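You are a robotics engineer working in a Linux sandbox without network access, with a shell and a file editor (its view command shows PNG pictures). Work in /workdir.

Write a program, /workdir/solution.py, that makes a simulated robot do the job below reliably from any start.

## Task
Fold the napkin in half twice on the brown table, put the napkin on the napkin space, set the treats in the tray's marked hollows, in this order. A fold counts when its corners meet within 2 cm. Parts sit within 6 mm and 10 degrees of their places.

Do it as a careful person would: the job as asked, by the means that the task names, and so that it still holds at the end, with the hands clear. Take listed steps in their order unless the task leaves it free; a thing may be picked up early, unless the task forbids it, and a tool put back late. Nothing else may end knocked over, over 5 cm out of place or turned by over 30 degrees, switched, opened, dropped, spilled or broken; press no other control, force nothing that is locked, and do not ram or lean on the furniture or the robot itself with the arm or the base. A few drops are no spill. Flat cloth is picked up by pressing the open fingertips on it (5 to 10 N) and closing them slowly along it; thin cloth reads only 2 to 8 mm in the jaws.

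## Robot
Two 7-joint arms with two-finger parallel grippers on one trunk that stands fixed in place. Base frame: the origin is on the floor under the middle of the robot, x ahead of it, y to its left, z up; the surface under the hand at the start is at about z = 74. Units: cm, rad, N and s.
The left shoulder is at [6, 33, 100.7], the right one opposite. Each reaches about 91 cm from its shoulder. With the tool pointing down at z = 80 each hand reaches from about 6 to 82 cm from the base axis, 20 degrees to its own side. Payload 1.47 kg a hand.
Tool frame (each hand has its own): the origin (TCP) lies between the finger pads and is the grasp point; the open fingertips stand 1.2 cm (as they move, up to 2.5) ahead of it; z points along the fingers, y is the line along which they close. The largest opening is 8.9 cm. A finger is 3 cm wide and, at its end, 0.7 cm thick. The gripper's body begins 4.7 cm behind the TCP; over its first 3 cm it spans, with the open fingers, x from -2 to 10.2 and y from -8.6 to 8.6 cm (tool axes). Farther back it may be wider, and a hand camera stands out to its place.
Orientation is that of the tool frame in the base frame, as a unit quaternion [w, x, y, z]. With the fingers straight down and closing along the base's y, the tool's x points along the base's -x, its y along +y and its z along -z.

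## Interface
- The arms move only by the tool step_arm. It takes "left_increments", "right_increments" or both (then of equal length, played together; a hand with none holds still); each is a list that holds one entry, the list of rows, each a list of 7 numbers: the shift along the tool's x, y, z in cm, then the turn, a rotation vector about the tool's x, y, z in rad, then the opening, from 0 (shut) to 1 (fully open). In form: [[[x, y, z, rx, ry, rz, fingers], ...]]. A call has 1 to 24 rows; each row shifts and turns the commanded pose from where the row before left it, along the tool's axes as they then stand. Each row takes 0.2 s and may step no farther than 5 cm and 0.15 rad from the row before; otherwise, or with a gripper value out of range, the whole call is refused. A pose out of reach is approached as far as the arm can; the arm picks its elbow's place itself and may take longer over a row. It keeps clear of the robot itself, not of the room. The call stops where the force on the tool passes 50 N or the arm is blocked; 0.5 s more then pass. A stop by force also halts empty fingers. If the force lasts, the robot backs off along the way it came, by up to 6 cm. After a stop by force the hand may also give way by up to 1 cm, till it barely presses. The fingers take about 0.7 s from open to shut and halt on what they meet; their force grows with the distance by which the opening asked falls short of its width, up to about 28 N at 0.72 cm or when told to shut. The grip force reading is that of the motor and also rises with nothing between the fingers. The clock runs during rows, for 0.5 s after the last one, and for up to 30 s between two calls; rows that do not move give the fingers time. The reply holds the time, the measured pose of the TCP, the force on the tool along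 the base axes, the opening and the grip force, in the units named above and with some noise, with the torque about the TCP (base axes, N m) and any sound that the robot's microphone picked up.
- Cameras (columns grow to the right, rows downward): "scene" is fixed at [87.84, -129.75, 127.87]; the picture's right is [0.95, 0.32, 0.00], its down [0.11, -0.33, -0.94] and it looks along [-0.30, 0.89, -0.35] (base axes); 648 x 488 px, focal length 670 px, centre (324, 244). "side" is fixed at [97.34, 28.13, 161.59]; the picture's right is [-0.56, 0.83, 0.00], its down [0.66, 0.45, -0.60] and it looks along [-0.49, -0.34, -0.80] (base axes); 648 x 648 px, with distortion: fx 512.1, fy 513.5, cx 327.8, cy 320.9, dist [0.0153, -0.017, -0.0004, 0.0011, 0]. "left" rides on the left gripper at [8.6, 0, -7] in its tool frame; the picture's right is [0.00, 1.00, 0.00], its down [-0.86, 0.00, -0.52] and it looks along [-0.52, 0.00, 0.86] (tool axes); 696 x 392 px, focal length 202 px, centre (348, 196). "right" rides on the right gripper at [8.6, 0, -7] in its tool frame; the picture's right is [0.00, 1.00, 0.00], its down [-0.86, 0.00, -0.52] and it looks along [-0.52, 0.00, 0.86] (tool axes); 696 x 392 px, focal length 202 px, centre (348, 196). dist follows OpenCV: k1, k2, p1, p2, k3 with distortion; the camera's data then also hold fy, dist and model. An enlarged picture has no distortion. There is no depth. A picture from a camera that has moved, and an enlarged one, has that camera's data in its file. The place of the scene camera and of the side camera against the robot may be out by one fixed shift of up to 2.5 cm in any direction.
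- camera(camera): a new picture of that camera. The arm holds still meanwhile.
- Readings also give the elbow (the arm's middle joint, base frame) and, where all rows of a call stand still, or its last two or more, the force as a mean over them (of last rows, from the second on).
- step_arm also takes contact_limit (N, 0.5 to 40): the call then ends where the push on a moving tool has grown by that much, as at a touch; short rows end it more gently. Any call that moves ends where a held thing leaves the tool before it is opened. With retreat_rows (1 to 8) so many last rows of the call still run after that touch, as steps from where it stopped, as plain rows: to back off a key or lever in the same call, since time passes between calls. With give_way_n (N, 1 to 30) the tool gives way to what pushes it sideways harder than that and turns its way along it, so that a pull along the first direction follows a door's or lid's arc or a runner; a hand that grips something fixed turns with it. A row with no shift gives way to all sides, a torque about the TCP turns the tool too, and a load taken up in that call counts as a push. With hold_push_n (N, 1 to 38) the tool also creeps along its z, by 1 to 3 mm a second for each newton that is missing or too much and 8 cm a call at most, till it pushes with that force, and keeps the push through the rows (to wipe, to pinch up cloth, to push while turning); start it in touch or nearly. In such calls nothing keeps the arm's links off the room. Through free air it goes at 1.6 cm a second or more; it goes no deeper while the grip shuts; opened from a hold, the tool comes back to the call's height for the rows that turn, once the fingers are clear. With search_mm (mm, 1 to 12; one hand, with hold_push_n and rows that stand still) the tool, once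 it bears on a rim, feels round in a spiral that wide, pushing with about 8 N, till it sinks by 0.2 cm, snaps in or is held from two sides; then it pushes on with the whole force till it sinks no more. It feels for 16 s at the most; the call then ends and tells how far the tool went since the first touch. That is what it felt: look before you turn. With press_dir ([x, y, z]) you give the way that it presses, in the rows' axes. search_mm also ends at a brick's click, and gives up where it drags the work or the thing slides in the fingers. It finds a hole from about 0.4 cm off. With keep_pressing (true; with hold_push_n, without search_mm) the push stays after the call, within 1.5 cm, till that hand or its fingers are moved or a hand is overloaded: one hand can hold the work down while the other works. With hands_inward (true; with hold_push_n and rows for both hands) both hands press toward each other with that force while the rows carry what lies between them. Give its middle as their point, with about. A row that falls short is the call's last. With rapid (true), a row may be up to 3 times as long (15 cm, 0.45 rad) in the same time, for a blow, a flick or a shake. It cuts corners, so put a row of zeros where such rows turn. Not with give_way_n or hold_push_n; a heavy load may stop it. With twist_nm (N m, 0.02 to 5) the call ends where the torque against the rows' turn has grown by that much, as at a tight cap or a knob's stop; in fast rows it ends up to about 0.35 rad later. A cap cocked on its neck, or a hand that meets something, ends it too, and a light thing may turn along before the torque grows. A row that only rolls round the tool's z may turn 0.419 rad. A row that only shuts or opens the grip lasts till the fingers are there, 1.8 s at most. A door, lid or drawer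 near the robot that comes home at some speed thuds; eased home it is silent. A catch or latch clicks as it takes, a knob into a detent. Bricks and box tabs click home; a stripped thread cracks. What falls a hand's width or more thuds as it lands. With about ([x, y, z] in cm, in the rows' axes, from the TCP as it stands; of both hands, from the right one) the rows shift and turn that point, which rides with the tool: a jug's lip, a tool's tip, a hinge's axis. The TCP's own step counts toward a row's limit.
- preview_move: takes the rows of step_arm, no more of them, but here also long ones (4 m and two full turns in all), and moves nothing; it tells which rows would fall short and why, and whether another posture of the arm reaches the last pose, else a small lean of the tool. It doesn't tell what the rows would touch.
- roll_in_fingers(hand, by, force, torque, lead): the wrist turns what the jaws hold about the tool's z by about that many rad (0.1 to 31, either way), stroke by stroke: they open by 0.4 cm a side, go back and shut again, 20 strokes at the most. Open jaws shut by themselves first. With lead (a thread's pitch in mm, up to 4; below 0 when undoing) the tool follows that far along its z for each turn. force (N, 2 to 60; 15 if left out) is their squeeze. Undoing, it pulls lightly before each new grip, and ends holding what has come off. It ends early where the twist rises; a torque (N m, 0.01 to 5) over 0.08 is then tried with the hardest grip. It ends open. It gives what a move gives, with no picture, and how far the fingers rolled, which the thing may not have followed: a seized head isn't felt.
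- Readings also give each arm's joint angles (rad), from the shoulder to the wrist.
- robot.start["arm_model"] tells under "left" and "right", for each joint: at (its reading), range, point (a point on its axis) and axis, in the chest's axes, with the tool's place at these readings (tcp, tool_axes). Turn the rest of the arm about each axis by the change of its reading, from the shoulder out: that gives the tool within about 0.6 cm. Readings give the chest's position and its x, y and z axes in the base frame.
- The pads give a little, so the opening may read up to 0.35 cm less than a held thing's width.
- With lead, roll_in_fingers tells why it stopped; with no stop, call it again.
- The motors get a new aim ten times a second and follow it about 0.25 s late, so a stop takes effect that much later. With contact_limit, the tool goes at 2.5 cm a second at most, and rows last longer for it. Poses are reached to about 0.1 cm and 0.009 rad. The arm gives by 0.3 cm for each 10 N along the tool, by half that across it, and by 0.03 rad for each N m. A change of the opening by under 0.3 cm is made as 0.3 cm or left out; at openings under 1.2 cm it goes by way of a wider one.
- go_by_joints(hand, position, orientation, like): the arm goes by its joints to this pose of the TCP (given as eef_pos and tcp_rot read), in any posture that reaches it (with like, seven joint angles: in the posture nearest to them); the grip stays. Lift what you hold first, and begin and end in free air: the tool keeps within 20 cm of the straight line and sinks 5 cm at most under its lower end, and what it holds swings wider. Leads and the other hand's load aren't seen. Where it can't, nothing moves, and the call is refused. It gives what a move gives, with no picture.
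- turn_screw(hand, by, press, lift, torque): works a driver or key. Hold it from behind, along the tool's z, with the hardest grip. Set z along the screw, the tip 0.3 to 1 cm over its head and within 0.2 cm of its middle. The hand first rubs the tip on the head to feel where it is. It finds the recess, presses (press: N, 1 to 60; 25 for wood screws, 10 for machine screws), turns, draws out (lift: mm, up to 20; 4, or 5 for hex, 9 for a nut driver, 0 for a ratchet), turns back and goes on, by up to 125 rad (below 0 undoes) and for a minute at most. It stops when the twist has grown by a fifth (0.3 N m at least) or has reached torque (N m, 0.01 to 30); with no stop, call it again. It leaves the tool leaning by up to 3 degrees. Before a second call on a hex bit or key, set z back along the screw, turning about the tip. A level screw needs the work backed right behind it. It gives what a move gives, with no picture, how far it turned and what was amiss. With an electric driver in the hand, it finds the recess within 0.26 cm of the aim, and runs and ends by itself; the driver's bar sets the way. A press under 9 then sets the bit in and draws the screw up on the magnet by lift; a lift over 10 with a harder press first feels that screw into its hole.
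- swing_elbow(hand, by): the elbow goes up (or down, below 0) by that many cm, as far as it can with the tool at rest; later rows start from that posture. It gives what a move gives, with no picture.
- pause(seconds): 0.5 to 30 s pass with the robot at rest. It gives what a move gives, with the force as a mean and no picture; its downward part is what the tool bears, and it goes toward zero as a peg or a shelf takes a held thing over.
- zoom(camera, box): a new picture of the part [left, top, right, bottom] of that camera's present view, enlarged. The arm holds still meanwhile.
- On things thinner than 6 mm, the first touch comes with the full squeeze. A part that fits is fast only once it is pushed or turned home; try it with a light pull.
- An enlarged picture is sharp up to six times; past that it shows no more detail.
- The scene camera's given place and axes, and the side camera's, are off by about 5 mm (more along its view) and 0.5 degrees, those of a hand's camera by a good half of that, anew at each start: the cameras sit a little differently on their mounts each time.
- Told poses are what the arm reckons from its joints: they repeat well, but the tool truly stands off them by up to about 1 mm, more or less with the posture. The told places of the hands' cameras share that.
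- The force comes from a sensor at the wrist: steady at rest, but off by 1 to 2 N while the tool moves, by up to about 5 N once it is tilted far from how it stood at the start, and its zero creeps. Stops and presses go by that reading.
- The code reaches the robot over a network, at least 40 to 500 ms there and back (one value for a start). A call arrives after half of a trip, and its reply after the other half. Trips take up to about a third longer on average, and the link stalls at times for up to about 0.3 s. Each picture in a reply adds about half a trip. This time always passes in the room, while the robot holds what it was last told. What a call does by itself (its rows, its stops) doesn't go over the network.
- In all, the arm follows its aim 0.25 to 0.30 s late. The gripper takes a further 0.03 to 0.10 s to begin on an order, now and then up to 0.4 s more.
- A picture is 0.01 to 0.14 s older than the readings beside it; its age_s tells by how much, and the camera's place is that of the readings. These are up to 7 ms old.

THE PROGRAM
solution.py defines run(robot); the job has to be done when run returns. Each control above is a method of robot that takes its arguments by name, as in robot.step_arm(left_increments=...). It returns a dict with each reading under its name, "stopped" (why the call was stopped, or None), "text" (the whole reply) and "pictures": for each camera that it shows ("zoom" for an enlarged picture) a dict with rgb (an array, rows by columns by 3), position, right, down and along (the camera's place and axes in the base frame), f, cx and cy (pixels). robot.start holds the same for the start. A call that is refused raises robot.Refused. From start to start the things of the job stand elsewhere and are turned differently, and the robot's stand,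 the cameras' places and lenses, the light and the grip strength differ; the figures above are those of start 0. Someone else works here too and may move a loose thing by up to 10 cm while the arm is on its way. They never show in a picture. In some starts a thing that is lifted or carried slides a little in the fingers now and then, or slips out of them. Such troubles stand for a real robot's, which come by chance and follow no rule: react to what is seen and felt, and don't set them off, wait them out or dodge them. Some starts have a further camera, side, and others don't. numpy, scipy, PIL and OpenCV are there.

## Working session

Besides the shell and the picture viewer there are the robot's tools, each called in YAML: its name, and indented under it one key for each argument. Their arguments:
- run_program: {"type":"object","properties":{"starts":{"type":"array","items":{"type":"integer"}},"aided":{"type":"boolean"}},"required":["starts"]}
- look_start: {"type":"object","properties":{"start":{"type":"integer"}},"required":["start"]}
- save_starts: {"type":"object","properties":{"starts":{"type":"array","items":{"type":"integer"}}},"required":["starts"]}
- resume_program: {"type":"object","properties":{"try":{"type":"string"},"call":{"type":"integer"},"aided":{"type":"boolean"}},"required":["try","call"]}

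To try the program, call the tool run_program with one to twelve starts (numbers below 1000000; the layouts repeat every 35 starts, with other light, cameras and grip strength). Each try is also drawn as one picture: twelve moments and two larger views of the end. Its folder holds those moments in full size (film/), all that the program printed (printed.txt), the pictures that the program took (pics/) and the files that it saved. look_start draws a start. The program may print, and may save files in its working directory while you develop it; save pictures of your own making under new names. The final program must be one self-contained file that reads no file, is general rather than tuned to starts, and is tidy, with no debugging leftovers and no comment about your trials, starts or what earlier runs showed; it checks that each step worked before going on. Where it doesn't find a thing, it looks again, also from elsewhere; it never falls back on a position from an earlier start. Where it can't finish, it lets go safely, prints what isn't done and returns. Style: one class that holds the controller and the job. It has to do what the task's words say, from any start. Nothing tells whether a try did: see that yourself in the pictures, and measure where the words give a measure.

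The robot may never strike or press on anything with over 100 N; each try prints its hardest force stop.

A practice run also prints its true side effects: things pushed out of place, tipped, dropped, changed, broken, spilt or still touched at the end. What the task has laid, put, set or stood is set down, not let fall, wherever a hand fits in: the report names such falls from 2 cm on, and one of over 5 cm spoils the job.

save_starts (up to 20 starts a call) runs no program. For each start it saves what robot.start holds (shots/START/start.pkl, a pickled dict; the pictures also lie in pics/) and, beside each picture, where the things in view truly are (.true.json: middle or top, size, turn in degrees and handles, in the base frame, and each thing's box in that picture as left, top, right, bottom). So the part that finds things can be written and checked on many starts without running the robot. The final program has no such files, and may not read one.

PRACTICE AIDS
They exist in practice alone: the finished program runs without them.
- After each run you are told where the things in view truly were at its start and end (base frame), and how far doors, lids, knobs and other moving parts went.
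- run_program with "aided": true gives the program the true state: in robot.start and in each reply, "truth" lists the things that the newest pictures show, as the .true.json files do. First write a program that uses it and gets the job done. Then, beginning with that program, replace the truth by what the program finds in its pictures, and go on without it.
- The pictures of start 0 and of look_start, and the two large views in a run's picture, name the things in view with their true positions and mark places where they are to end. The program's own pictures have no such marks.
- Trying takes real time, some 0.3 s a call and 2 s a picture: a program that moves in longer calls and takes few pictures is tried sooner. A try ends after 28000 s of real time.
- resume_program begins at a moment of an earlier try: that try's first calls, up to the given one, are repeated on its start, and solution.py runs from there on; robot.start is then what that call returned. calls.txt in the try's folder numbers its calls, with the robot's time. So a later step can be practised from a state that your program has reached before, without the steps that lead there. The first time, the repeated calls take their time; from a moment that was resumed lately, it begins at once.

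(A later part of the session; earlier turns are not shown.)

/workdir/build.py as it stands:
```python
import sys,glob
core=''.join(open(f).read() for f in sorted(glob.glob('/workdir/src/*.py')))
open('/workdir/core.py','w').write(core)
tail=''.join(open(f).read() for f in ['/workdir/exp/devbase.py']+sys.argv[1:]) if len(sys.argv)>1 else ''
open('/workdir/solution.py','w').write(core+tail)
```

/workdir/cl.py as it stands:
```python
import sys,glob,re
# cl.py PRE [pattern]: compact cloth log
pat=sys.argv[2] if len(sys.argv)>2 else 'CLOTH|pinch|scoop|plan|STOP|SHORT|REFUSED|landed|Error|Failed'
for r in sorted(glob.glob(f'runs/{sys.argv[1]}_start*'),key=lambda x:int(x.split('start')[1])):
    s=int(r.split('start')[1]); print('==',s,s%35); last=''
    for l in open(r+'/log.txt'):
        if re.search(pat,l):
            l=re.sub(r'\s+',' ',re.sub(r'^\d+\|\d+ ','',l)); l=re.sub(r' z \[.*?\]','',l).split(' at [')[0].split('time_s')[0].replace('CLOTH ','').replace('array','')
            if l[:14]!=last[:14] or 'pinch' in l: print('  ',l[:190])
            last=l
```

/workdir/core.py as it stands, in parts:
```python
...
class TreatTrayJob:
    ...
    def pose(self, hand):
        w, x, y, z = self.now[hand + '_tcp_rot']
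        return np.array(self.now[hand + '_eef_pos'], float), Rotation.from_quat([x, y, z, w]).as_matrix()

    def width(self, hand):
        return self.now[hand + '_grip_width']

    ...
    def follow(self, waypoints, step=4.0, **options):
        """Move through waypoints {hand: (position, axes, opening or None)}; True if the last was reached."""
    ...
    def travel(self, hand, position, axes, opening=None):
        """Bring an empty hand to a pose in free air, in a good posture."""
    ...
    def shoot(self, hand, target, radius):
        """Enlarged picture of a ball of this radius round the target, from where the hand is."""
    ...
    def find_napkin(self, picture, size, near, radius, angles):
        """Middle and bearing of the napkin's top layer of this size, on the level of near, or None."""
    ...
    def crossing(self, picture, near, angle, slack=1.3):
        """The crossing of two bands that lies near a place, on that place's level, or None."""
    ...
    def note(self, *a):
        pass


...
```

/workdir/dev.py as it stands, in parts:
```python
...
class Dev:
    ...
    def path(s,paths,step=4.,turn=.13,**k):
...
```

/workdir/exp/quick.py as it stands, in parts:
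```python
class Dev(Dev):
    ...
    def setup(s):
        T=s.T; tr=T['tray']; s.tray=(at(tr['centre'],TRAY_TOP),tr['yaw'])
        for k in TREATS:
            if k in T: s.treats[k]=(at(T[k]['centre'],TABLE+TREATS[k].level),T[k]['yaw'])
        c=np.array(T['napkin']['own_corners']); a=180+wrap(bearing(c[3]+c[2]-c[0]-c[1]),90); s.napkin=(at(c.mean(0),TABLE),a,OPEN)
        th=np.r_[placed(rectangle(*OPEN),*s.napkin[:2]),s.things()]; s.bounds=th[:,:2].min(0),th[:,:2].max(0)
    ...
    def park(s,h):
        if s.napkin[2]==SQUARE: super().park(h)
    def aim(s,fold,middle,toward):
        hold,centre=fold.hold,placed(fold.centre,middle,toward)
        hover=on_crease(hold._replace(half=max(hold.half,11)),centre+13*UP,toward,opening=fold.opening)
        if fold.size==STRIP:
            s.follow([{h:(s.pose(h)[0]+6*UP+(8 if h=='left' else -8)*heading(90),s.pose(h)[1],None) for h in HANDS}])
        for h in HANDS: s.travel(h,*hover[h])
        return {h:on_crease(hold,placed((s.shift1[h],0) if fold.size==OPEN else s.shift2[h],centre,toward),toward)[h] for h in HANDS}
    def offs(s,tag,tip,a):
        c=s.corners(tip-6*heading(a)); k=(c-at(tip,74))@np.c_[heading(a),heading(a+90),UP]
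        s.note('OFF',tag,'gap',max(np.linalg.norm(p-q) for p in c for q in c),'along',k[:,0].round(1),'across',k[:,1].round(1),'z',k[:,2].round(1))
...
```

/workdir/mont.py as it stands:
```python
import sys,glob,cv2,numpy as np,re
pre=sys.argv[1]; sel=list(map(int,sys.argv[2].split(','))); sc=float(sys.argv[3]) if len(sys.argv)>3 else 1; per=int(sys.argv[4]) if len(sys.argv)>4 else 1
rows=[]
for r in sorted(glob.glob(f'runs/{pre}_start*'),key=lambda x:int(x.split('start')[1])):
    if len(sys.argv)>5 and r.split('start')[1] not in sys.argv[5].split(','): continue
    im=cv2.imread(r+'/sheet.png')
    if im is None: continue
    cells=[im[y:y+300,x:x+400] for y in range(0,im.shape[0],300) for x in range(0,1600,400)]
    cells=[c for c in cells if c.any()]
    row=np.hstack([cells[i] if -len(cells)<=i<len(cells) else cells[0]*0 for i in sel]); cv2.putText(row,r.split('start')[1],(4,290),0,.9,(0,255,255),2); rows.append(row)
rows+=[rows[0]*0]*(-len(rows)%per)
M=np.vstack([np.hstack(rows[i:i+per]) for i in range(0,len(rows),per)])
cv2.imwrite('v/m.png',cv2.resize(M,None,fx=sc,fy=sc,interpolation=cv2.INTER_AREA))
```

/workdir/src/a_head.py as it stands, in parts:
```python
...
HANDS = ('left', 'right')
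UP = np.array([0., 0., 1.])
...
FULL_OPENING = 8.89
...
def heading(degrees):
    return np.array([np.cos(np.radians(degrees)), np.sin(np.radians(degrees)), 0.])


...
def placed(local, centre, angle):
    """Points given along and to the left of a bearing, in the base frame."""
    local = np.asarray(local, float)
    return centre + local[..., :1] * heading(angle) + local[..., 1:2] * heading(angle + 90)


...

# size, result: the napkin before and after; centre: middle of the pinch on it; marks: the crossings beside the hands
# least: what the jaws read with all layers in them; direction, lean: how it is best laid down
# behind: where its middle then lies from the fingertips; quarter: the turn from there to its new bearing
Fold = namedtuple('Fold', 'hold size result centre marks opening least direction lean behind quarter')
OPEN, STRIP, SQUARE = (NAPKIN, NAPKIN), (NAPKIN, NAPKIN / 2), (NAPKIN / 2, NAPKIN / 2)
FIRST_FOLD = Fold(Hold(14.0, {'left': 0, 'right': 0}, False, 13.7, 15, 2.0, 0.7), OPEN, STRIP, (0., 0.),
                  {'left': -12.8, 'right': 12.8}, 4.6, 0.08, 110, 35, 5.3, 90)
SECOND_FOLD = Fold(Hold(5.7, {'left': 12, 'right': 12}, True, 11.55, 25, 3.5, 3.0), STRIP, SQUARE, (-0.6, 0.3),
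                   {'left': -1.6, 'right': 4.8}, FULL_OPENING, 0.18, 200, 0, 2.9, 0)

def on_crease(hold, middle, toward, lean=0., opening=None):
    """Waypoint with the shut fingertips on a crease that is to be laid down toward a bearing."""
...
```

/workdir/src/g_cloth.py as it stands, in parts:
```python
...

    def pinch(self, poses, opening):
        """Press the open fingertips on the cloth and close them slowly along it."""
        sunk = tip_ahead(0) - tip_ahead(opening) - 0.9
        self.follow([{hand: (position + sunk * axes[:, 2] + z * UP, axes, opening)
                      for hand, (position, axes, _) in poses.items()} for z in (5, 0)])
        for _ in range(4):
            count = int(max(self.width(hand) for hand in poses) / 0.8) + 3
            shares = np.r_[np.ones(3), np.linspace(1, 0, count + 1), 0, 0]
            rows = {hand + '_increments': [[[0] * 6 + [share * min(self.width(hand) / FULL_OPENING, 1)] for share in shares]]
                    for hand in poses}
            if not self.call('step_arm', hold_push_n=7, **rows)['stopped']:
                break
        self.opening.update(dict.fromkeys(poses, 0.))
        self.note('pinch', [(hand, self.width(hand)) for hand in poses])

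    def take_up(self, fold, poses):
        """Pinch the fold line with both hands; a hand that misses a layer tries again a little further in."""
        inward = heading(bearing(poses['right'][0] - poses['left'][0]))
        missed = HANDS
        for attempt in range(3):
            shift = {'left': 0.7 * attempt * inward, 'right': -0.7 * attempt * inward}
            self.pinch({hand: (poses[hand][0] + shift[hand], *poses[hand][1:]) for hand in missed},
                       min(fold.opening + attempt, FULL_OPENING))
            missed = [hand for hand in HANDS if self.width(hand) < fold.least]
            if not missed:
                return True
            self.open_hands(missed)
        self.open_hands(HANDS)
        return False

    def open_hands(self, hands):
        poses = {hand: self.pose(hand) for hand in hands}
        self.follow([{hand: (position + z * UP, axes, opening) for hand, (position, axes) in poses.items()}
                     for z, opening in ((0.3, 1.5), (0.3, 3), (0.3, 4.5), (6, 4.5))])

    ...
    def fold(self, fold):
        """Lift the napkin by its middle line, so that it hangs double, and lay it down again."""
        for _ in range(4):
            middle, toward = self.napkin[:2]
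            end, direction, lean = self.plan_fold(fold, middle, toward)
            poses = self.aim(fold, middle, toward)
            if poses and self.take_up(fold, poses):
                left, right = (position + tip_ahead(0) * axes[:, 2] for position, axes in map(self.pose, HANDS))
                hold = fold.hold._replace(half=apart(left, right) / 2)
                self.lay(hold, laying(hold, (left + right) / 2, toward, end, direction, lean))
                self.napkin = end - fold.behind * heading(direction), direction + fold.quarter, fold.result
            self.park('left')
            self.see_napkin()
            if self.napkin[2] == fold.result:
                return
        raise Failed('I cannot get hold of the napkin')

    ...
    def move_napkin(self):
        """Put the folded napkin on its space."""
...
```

```bash
cd /workdir; python cl.py 032 'OFF|CLOTH strip|pinch|SHORT|STOP|REFU' | cut -c1-140 | grep -v SHORT; cut -c1-250 runs/032_start117/log.txt | head -14;  cut -c1-250 runs/032_start113/log.txt | head -8
```

```text
== 105 0
   pinch ((left 0.17) (right 0.17)) 
   strip gap 0.45 along [-16.2 15.5 15.8 -16. ] across [8.1 7.5 7.8 7.8] top 75.20 open 0.50 ctr [-0.3 0.5 0.2]
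   pinch ((left 0.24) (right 0.19)) 
   OFF slow gap 1.44 along [-10.5 -10.5 -10. -10. ] across [7.8 6.4 7.7 7.4] 
   OFF shake gap 1.62 along [-10.6 -10.5 -10. -9.9] across [7.8 6.4 7.9 7.5] 
   OFF keep gap 1.71 along [-10.6 -10.7 -10.2 -9.8] across [7.8 6.2 7.9 7.6] 
   OFF base gap 1.66 along [-10.4 -10.4 -9.8 -9.6] across [7.9 6.4 7.9 7.7] 
   OFF tense gap 2.24 along [-9.6 -9.8 -9.6 -9.3] across [7.8 5.6 7.1 7.3] 
   OFF free gap 1.84 along [-10.1 -10. -9.8 -9.2] across [7.8 6. 7.4 7.6] 
== 106 1
   pinch ((left 0.20) (right 0.20)) 
   strip gap 0.37 along [-16.4 15.5 15.8 -16. ] across [7.7 7.8 7.9 7.8] top 75.70 open 0.49 ctr [-0.3 0.5 0.2]
   pinch ((left 0.24) (right 0.20)) 
   OFF shake gap 1.36 along [-11. -9.9 -10.4 -10.9] across [7.3 7.9 8.1 7. ] 
   OFF keep gap 1.53 along [-11.4 -10.3 -10.8 -11.1] across [6.7 7.6 8. 6.5] 
   OFF base gap 1.81 along [-11.3 -9.9 -10.5 -11. ] across [6.5 7.6 7.9 6.5] 
   OFF slow gap 1.77 along [-11.3 -9.9 -10.5 -11.1] across [6.5 7.6 7.9 6.4] 
   OFF tense gap 1.24 along [-11. -10.1 -10.8 -10. ] across [6.9 7.7 7.9 7.1] 
   OFF free gap 1.23 along [-10.8 -9.9 -10.6 -9.7] across [7. 7.8 8. 7.2] 
== 108 3
   pinch ((left 0.22) (right 0.14)) 
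   strip gap 0.42 along [-16.4 15.4 15.8 -16. ] across [7.9 7.9 7.9 7.8] top 75.40 open 0.50 ctr [-0.3 0.5 0.2]
   pinch ((left 0.25) (right 0.25)) 
   OFF base gap 1.05 along [-10.4 -10. -10.6 -10.3] across [7.5 6.6 7.5 7.1] 
   OFF slow gap 1.73 along [-10.3 -10.2 -10.7 -10.2] across [7.6 5.9 7.3 7.2] 
   OFF shake gap 1.82 along [-10.4 -10.3 -10.8 -10.3] across [7.6 5.8 7.3 7.2] 
   OFF keep gap 1.75 along [-10.7 -10.5 -11. -10.3] across [7.6 5.9 7.4 7.3] 
   OFF tense gap 1.97 along [ -9.9 -9.8 -10.1 -9.5] across [7.6 5.8 7.6 7.3] 
   OFF free gap 1.93 along [-10.1 -9.9 -10.2 -9.4] across [7.6 6. 7.8 7.6] 
== 109 4
   pinch ((left 0.17) (right 0.17)) 
   strip gap 0.49 along [-16.3 15.7 15.7 -15.9] across [7.8 8.1 7.8 7.9] top 75.60 open 0.50 ctr [-0.1 0.5 0.3]
   pinch ((left 0.21) (right 0.21)) 
   OFF slow gap 1.50 along [ -9.9 -10.2 -10.4 -9.9] across [7.5 7.5 8. 6.7] 
   OFF shake gap 1.24 along [-10.1 -10.2 -10.5 -9.8] across [7.3 7.6 7.8 6.9] 
   OFF keep gap 1.40 along [-10.1 -10.4 -10.8 -9.8] across [7.5 7.6 7.8 7. ] 
   OFF base gap 1.24 along [ -9.7 -10. -10.3 -9.5] across [7.7 7.8 8. 7.2] 
   OFF tense gap 1.54 along [ -9.5 -9.6 -10. -8.6] across [7.3 7.5 7.8 7.4] 
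   OFF free gap 1.78 along [ -9.6 -9.7 -10.1 -8.5] across [7.3 7.6 7.9 7.4] 
== 110 5
   pinch ((left 0.16) (right 0.16)) 
   strip gap 0.52 along [-16.3 15.5 15.9 -16.1] across [8. 8.1 7.9 7.8] top 75.50 open 0.49 ctr [-0.1 0.7 0.2]
   pinch ((left 0.23) (right 0.20)) 
   OFF shake gap 0.90 along [-10.9 -10.8 -10.7 -10.8] across [7.8 7. 7.4 6.9] 
   OFF keep gap 0.87 along [-10.9 -10.8 -11. -10.7] across [7.8 7.1 7.5 6.9] 
   OFF base gap 0.81 along [-10.7 -10.6 -10.5 -10.5] across [7.8 7. 7.5 7.1] 
   OFF slow gap 1.03 along [-10.8 -10.7 -10.6 -10.8] across [7.6 6.8 7.3 6.7] 
   OFF tense gap 0.92 along [-10.7 -10.4 -10.7 -10.2] across [7.3 6.4 7.1 6.7] 
   OFF free gap 1.00 along [-11. -10.8 -11.2 -10.4] across [7.4 6.6 6.9 7. ] 
== 111 6
   pinch ((left 0.17) (right 0.17)) 
   strip gap 0.33 along [-16.3 15.6 15.9 -16.1] across [7.8 7.9 7.9 7.8] top 75.40 open 0.50 ctr [-0.2 0.5 0.2]
   pinch ((left 0.23) (right 0.21)) 
   OFF keep gap 0.60 along [-14.6 -14.2 -14.1 -14.5] across [8.2 7.9 8.4 8.2] 
   OFF base gap 1.03 along [-10.5 -9.8 -10.5 -10.8] across [7.6 7.2 7.5 7.2] 
   OFF slow gap 1.17 along [-10.3 -9.6 -10.4 -10.8] across [7.8 7.5 7.6 7.4] 
   OFF shake gap 1.05 along [-10.3 -9.6 -10.5 -10.6] across [7.8 7.2 7.6 7.4] 
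   OFF tense gap 1.32 along [ -9.8 -10.1 -10.8 -9.7] across [7.7 6.5 6.8 7.4] 
   OFF free gap 1.27 along [ -9.8 -10. -10.8 -9.7] across [7.7 6.7 6.9 7.3] 
== 112 7
   pinch ((left 0.16) (right 0.16)) 
   strip gap 0.62 along [-16.5 15.3 15.8 -16. ] across [8.2 8.1 7.8 7.8] top 75.40 open 0.50 ctr [-0.4 0.7 0.2]
   pinch ((left 0.26) (right 0.19)) 
   OFF base gap 1.57 along [-11.5 -10.5 -10.3 -10.3] across [7.5 6.2 6.8 7.2] 
   OFF slow gap 1.62 along [-11.3 -10.5 -10.2 -10.2] across [7.4 5.9 6.7 7.1] 
   OFF shake gap 1.59 along [-11.4 -10.5 -10.3 -10.1] across [7.3 5.9 6.6 7.1] 
   OFF keep gap 1.45 along [-11.4 -10.6 -10.5 -10.1] across [7.4 6.1 6.9 7.4] 
   OFF tense gap 1.65 along [-10.8 -9.9 -9.8 -9.8] across [7.7 6.3 7.4 7.5] 
   OFF free gap 1.58 along [-10.7 -9.9 -9.7 -9.5] across [7.8 6.5 7.4 7.7] 
== 113 8
   pinch ((left 0.00) (right 0.17)) 
   pinch ((left 0.21)) 
   strip gap 3.35 along [-15. 16.8 15.9 -16.1] across [11. 8. 7.9 7.9] top 76.10 open 0.49 ctr [0. 1.6 0.3]
   pinch ((left 0.21) (right 0.21)) 
   OFF slow gap 5.63 along [ -9.2 -12.4 -7.8 -10.6] across [10.4 6.4 7. 7.5] 
   OFF shake gap 4.85 along [ -9.4 -12.5 -10.5 -10.7] across [10. 6.8 6.7 7.2] 
   OFF keep gap 4.74 along [ -9.6 -12.7 -11. -10.7] across [10. 6.8 6.6 6.8] 
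   OFF base gap 5.05 along [ -9.4 -12.6 -10.6 -10.7] across [10.1 6.5 6.6 6.7] 
   OFF tense gap 4.58 along [ -9.8 -12.3 -10.6 -10.5] across [10.1 6.4 6.4 6.7] 
   OFF free gap 4.69 along [ -9.7 -12.3 -10.6 -10.4] across [10.1 6.3 6.3 6.4] 
== 114 9
   pinch ((left 0.16) (right 0.16)) 
   strip gap 0.55 along [-16.4 15.5 15.9 -16.1] across [8.1 8.2 7.9 7.8] top 75.20 open 0.51 ctr [-0.3 0.6 0.2]
   pinch ((left 0.20) (right 0.20)) 
   OFF shake gap 1.73 along [-10.6 -10.2 -10.7 -9.2] across [7. 6.9 6.4 7.3] 
   OFF keep gap 2.28 along [-10.8 -10.5 -11.2 -9.2] across [7.1 6.9 6.4 7.5] 
   OFF base gap 1.87 along [-10.6 -10.1 -10.8 -9.3] across [7.3 7.1 6.7 7.8] 
   OFF slow gap 2.05 along [-10.2 -9.9 -10.7 -9.1] across [7.4 7. 6.4 7.7] 
   OFF tense gap 2.23 along [ -9.7 -9.7 -10.8 -9. ] across [7.6 6.7 6.2 7.5] 
   OFF free gap 2.32 along [ -9.7 -9.8 -10.9 -9. ] across [7.6 6.7 6.2 7.5] 
== 117 12
   REFUSED go_by_joints it found no way there; nothing moved 
   pinch ((left 4.55) (right 4.55)) 
   strip gap 32.06 along [-15.8 15.4 15.9 -16.1] across [-24.1 -24.2 7.9 7.8] top 75.20 open 1.00 ctr [-0.1 -8. 0.2]
   REFUSED go_by_joints it found no way there; nothing moved 
   pinch ((left 8.84) (right 8.84)) 
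== 118 13
   pinch ((left 0.17) (right 0.17)) 
   strip gap 0.37 along [-16.3 15.4 15.8 -16. ] across [7.8 7.8 7.8 7.9] top 75.40 open 0.50 ctr [-0.3 0.5 0.2]
   pinch ((left 0.23) (right 0.21)) 
   OFF shake gap 0.90 along [-11. -10.4 -10.8 -10.1] across [7. 6.6 7.3 7. ] 
   OFF keep gap 1.12 along [-11. -10.6 -10.9 -9.9] across [7.2 7. 7.6 7.2] 
   OFF base gap 1.31 along [-10.9 -10.4 -10.5 -9.6] across [7.2 6.8 7.7 7.4] 
   OFF slow gap 1.26 along [-10.9 -10.4 -10.6 -9.7] across [7.1 6.7 7.6 7.2] 
   OFF tense gap 1.44 along [ -9.9 -10.2 -10.4 -9.5] across [7.3 5.9 7.3 6.8] 
   OFF free gap 1.26 along [ -9.8 -10.2 -10.3 -9.2] across [7.3 6.2 7.3 7. ] 
== 119 14
   pinch ((left 0.16) (right 0.16)) 
   strip gap 0.32 along [-16.4 15.6 15.9 -16.1] across [7.9 7.9 7.9 7.8] top 75.30 open 0.50 ctr [-0.3 0.6 0.2]
   pinch ((left 0.23) (right 0.23)) 
   OFF keep gap 1.24 along [-14. -14.5 -14. -14. ] across [8.1 6.9 6.8 7.2] 
   OFF base gap 0.78 along [-10.4 -10.1 -10.5 -10.2] across [7. 7.1 6.5 6.7] 
   OFF slow gap 1.08 along [-10.5 -10.1 -10.6 -10.1] across [6.8 6.8 6.2 6.6] 
   OFF shake gap 1.81 along [-10.4 -10. -10.7 -10. ] across [6.9 7. 6.4 6.8] 
   OFF tense gap 1.46 along [ -9.3 -10. -10.4 -9.7] across [6.8 6.2 6.2 6.8] 
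   OFF free gap 1.65 along [ -9.6 -10. -10.5 -10. ] across [6.9 6.3 6.2 6.1] 
0|0 plan 21.18 [ 47.82  34.65 108.24   0.6 ] 123
3|9 REFUSED go_by_joints it found no way there; nothing moved
4|14 SHORT {'right': array([ -2. , -45.3,   2.5])} time_s: 13.7 | left_eef_pos: [47.09, 49.83, 89.51] | left_tcp_rot: [0.001, 0.669, 0.743, 0.0] | left_ft_force: [0.0, -0.2, 0.0] | left_torque: [0.04, 0.0, -0.01] | left_grip_width: 4.55 | left_finger
5|16 SHORT {'right': array([ -2. , -45.5,   6.8])} time_s: 15.9 | left_eef_pos: [47.09, 49.82, 89.51] | left_tcp_rot: [0.001, 0.669, 0.743, 0.0] | left_ft_force: [0.1, 0.1, 0.1] | left_torque: [0.0, 0.01, -0.01] | left_grip_width: 4.55 | left_finger_
6|17 SHORT {'left': array([-0.2,  0. , 11.7]), 'right': array([ -2.2, -45.5,  19.1])} time_s: 16.8 | left_eef_pos: [47.13, 49.81, 88.9] | left_tcp_rot: [0.0, 0.669, 0.743, 0.0] | left_ft_force: [0.0, -0.1, 0.1] | left_torque: [0.02, 0.02, 0.0] | left
7|18 pinch ((left 4.55) (right 4.55))
9|22 SHORT {'left': array([-23.3,  20.3,  -5.3]), 'right': array([ 12.6, -39.1,   5.3])} time_s: 22.3 | left_eef_pos: [64.69, 50.03, 86.81] | left_tcp_rot: [0.085, 0.829, 0.552, 0.029] | left_ft_force: [-0.2, 0.1, -0.2] | left_torque: [-0.02, -0.03, 
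11|25 SHORT {'left': array([-22. ,   5.2,   6.2]), 'right': array([ 13., -57.,  17.])} time_s: 24.9 | left_eef_pos: [60.68, 51.33, 83.7] | left_tcp_rot: [0.041, 0.845, 0.534, -0.003] | left_ft_force: [0.5, 0.0, 0.1] | left_torque: [-0.01, 0.08, -0.01
12|26 SHORT {'left': array([-19.6,   2. ,  -6.1]), 'right': array([ 14. , -59.7,   5. ])} time_s: 26.3 | left_eef_pos: [62.1, 50.95, 83.38] | left_tcp_rot: [0.039, 0.857, 0.514, -0.002] | left_ft_force: [0.2, 0.1, 0.1] | left_torque: [-0.01, 0.05, -0
13|26 CLOTH strip gap 32.06 along [-15.8  15.4  15.9 -16.1] across [-24.1 -24.2   7.9   7.8] z [74.  74.  74.1 74. ] top 75.20 open 1.00 ctr [-0.1 -8.   0.2] at [56.81 36.66 74.  ] -83.52
13|26 plan 109.56 [ 40.72 -21.67 242.09 -11.52] 138
18|37 REFUSED go_by_joints it found no way there; nothing moved
19|38 SHORT {'right': array([-37.8, -71.3,   5.8])} time_s: 38.1 | left_eef_pos: [45.63, 36.11, 89.86] | left_tcp_rot: [0.104, -0.056, 0.993, 0.006] | left_ft_force: [0.1, 0.1, -0.1] | left_torque: [-0.03, 0.04, 0.01] | left_grip_width: 8.84 | left_f
20|40 SHORT {'right': array([-37.6, -71.1,  10.2])} time_s: 39.5 | left_eef_pos: [45.65, 36.1, 89.86] | left_tcp_rot: [0.104, -0.056, 0.993, 0.006] | left_ft_force: [0.4, 0.1, 0.1] | left_torque: [-0.01, 0.07, 0.02] | left_grip_width: 8.84 | left_fin
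0|0 plan 2.50 [ 46.13  29.94 118.46  20.38] 115
6|26 pinch ((left 0.00) (right 0.17))
9|35 pinch ((left 0.21))
11|41 SHORT {'left': array([-0.2, -0.1, -0.5]), 'right': array([-0. , -0.1, -0.6])} time_s: 41.0 | left_eef_pos: [66.08, 21.12, 91.57] | left_tcp_rot: [0.127, 0.961, 0.243, 0.03] | left_ft_force: [0.2, 0.3, 0.2] | left_mean force: [0.03, 0.24, 0.21] 
14|48 CLOTH strip gap 3.35 along [-15.   16.8  15.9 -16.1] across [11.   8.   7.9  7.9] z [74.  74.  74.1 74.1] top 76.10 open 0.49 ctr [0.  1.6 0.3] at [48.27 27.16 74.  ] -144.17
14|48 plan 48.66 [ 38.71  13.67 180.96  -8.37] 104
21|70 pinch ((left 0.21) (right 0.21))
24|75 SHORT {'left': array([-12.9,  11.7,   0.2]), 'right': array([-4.9, 14.2, -1.6])} time_s: 75.0 | left_eef_pos: [44.22, 31.72, 90.25] | left_tcp_rot: [0.087, 0.35, 0.932, -0.019] | left_ft_force: [0.4, -0.9, -0.6] | left_torque: [-0.03, -0.04, -0
```

```bash
cd /workdir
python mont.py 031 2,3,4,5,6,7 0.8 1 71,75,78,80,88
```

```text
(no output)
```

View /workdir/v/m.png

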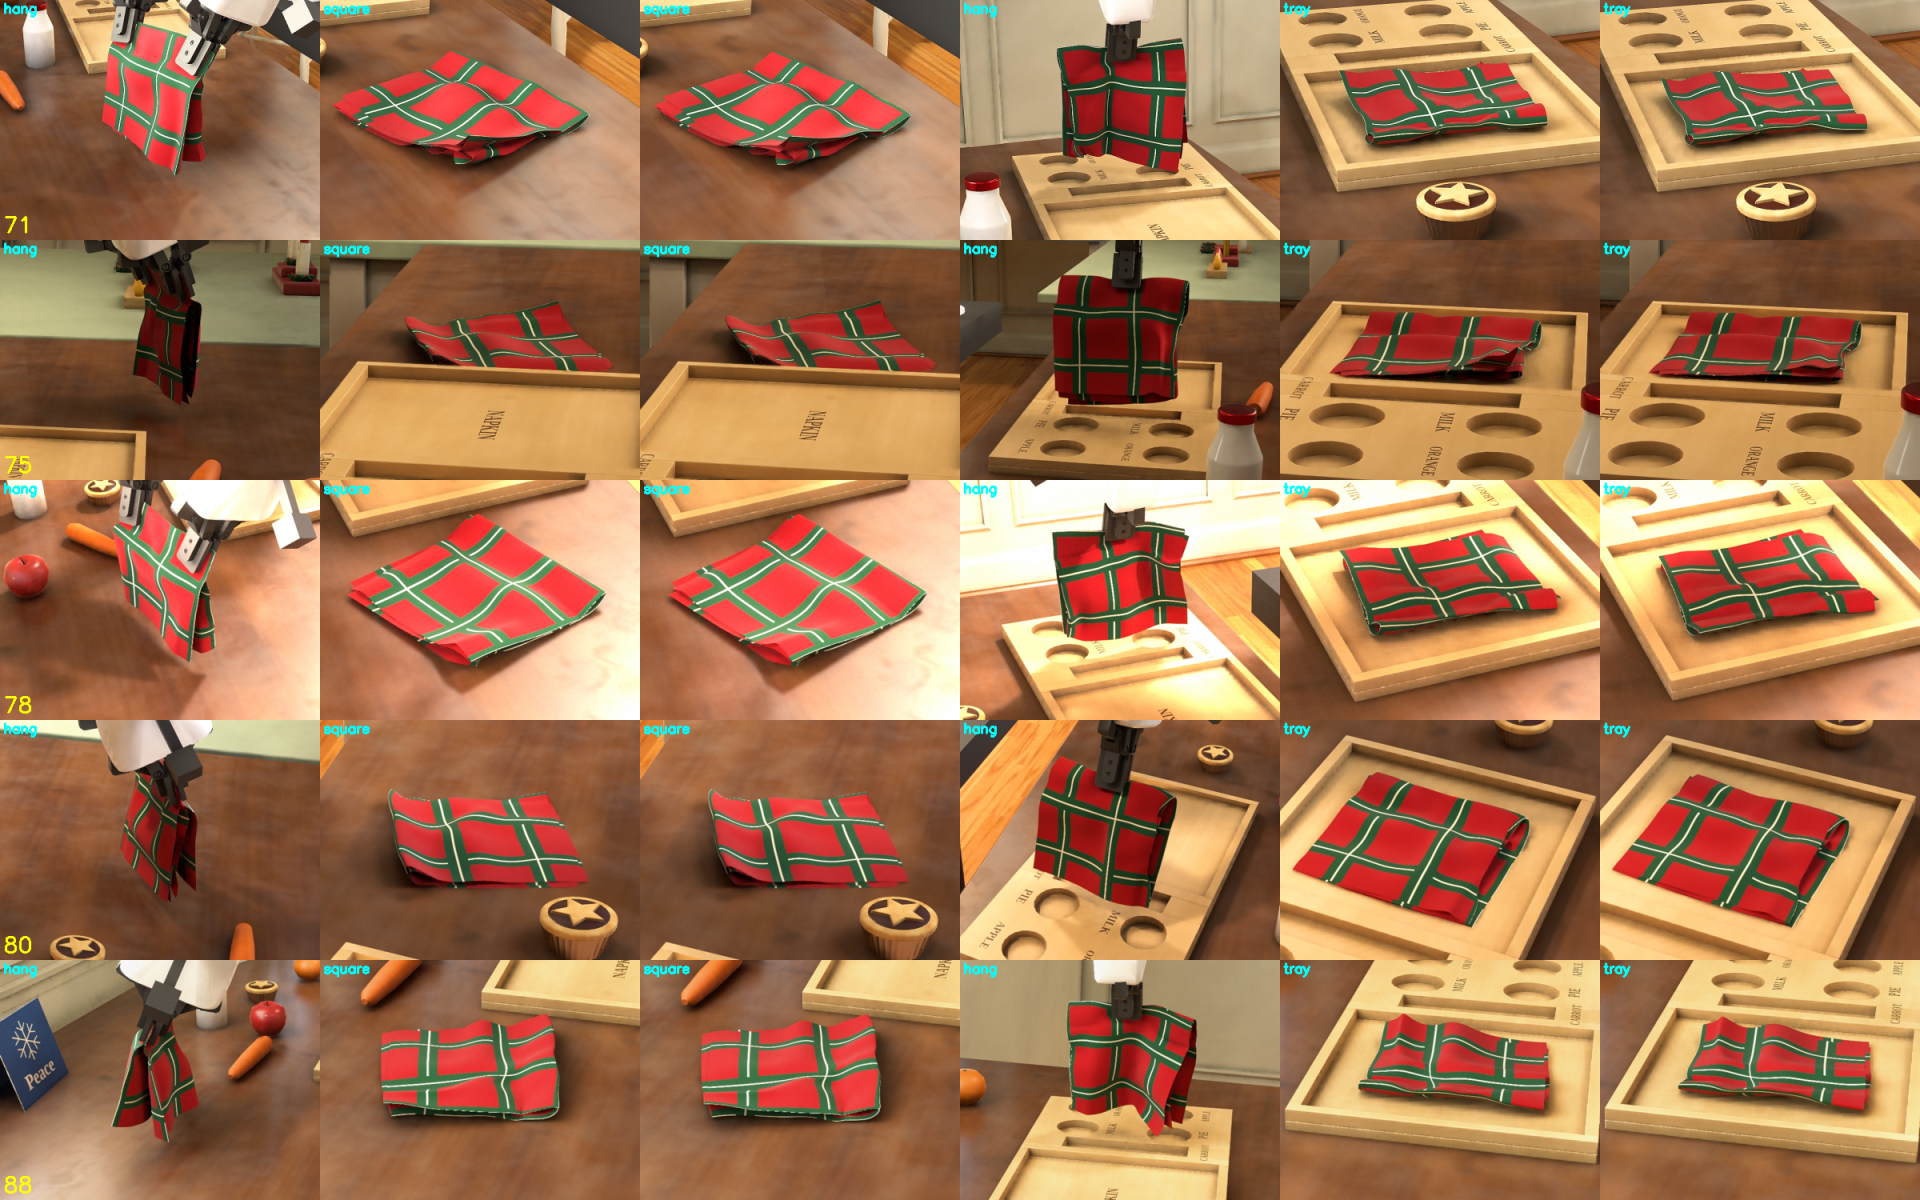

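```bash
cd /workdir && python - <<'E'
def sub(f,a,b):
    s=open(f).read(); assert s.count(a)==1,(f,a,s.count(a)); open(f,'w').write(s.replace(a,b))
f='src/g_cloth.py'
s=open(f).read()
a=s.index('    def aim('); b=s.index('    def pinch(')
s=s[:a]+'''    def aim(self, fold, hands):
        """Hover over the fold line and give each hand's pose on it as its own camera sees it, or None."""
        hold, (middle, toward, _) = fold.hold, self.napkin
        hover = on_crease(hold._replace(half=max(hold.half, 11)), middle + 13 * UP, toward, opening=fold.opening)
        if not all([self.travel(hand, *hover[hand]) for hand in hands]):
            return None
        poses = {}
        for hand in hands:
            mark = placed((0, fold.marks[hand]), middle, toward)
            view = self.shoot(hand, mark, 18)
            whole, seen = self.find_napkin(view, fold.size, middle, 11, [toward]), self.crossing(view, mark, toward, 2.2)
            self.note('mark', hand, None if seen is None else (seen, seen - mark))
            if seen is None or whole and abs((whole[0] - middle) @ heading(toward)) > 3:
                return None
            along, across = (seen - mark) @ np.c_[heading(toward), heading(toward + 90)]
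            offset = np.add(fold.offsets[hand], (along, np.clip(across, -0.7, 0.7)))
            poses[hand] = on_crease(hold, placed(offset, middle, toward), toward)[hand]
        return poses

'''+s[b:]
a=s.index('    def take_up('); b=s.index('    def open_hands(')
s=s[:a]+'''    def take_up(self, fold):
        """Pinch the fold line with both hands; a hand that misses a layer aims afresh and tries again."""
        missed = HANDS
        for attempt in range(3):
            if not (poses := self.aim(fold, missed)):
                break
            self.pinch(poses, min(fold.opening + 0.4 * attempt, FULL_OPENING))
            missed = [hand for hand in HANDS if not fold.least <= self.width(hand) < 1]
            if not missed:
                return True
            self.open_hands(missed)
        if holding := [hand for hand in HANDS if hand not in missed]:
            self.open_hands(holding)
        return False

'''+s[b:]
open(f,'w').write(s)
sub(f,"""            poses = self.aim(fold, middle, toward)
            if poses and self.take_up(fold, poses):""","""            if self.take_up(fold):""")
f='src/a_head.py'
sub(f,"centre: middle of the pinch on it; marks: the crossings beside the hands","offsets: of each pinch from its even place; marks: the crossings by them")
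sub(f,"result centre marks","result offsets marks")
sub(f,"""OPEN, STRIP, (0., 0.),
                  {'left': -12.8""","""OPEN, STRIP,
                  {'left': (0, 0), 'right': (-0.2, 0)}, {'left': -12.8""")
sub(f,"""STRIP, SQUARE, (-0.6, 0.3),
                   {'left': -1.6""","""STRIP, SQUARE,
                   {'left': (-0.6, 0.3), 'right': (-0.6, 0.3)}, {'left': -1.6""")
f='exp/quick.py'
s=open(f).read(); a=s.index('    def aim('); b=s.index('    def offs(')
s=s[:a]+'''    def aim(s,fold,hands):
        hold,(middle,toward,_)=fold.hold,s.napkin
        hover=on_crease(hold._replace(half=max(hold.half,11)),middle+13*UP,toward,opening=fold.opening)
        if len(hands)==1: return super().aim(fold,hands)
        if fold.size==STRIP:
            s.follow([{h:(s.pose(h)[0]+6*UP+(8 if h=='left' else -8)*heading(90),s.pose(h)[1],None) for h in HANDS}])
        for h in HANDS: s.travel(h,*hover[h])
        return {h:on_crease(hold,placed(np.add(fold.offsets[h],s.shift2[h] if fold.size==STRIP else (s.shift1[h],0)),middle,toward),toward)[h] for h in HANDS}
'''+s[b:]
s=s.replace("        T=s.T; tr=","        TreatTrayJob.park(s,'left'); TreatTrayJob.park(s,'right')\n        T=s.T; tr=")
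open(f,'w').write(s)
E
cat > exp/varA.py <<'E'
class Dev(Dev):
    side=0
    def scoop(s,depth):
        m,a,z=s.napkin; s.napkin=placed((0,s.side),m,a),a,z
        return super().scoop(depth)
    def plan_transfer(s,start,toward):
        st=super().plan_transfer(start,toward); return [(p+s.side*heading(d+90),d,l) for p,d,l in st]
@guarded
def run(j):
    k=j.start_no//35%4; inn=(0,-.9)[k%2]; j.side=(0,2.5)[k//2]; j.note('VAR',inn,j.side)
    j.shift2={'left':(0,-inn),'right':(0,0)}
    j.setup(); j.fold(FIRST_FOLD); j.fold(SECOND_FOLD); j.move_napkin(); print(inn,j.side,*j.gaps)
E
python - <<'E'
import sys; sys.path.insert(0,'/workdir')
exec(open('/workdir/src/a_head.py').read())
w=on_crease(SECOND_FOLD.hold,np.zeros(3),180); print({h:w[h][0].round(1) for h in w}, heading(270).round())
E
```

```text
{'left': array([0. , 6.2, 2.8]), 'right': array([-0. , -6.2,  2.8])} [-0. -1.  0.]
```

```bash
cd /workdir && sed -i "s/j.shift2={'left':(0,-inn),'right':(0,0)}/j.shift2={'left':(0,0),'right':(0,inn)}/" exp/varA.py && python build.py exp/quick.py exp/varA.py && python -c "
import solution
for l,k in zip((0,1,3,4,5,6,8,9,12,13,14,18),range(12)): print(l+35*(4+k%4),end=', ')"
```

```text
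140, 176, 213, 249, 145, 181, 218, 254, 152, 188, 224, 263, 
```

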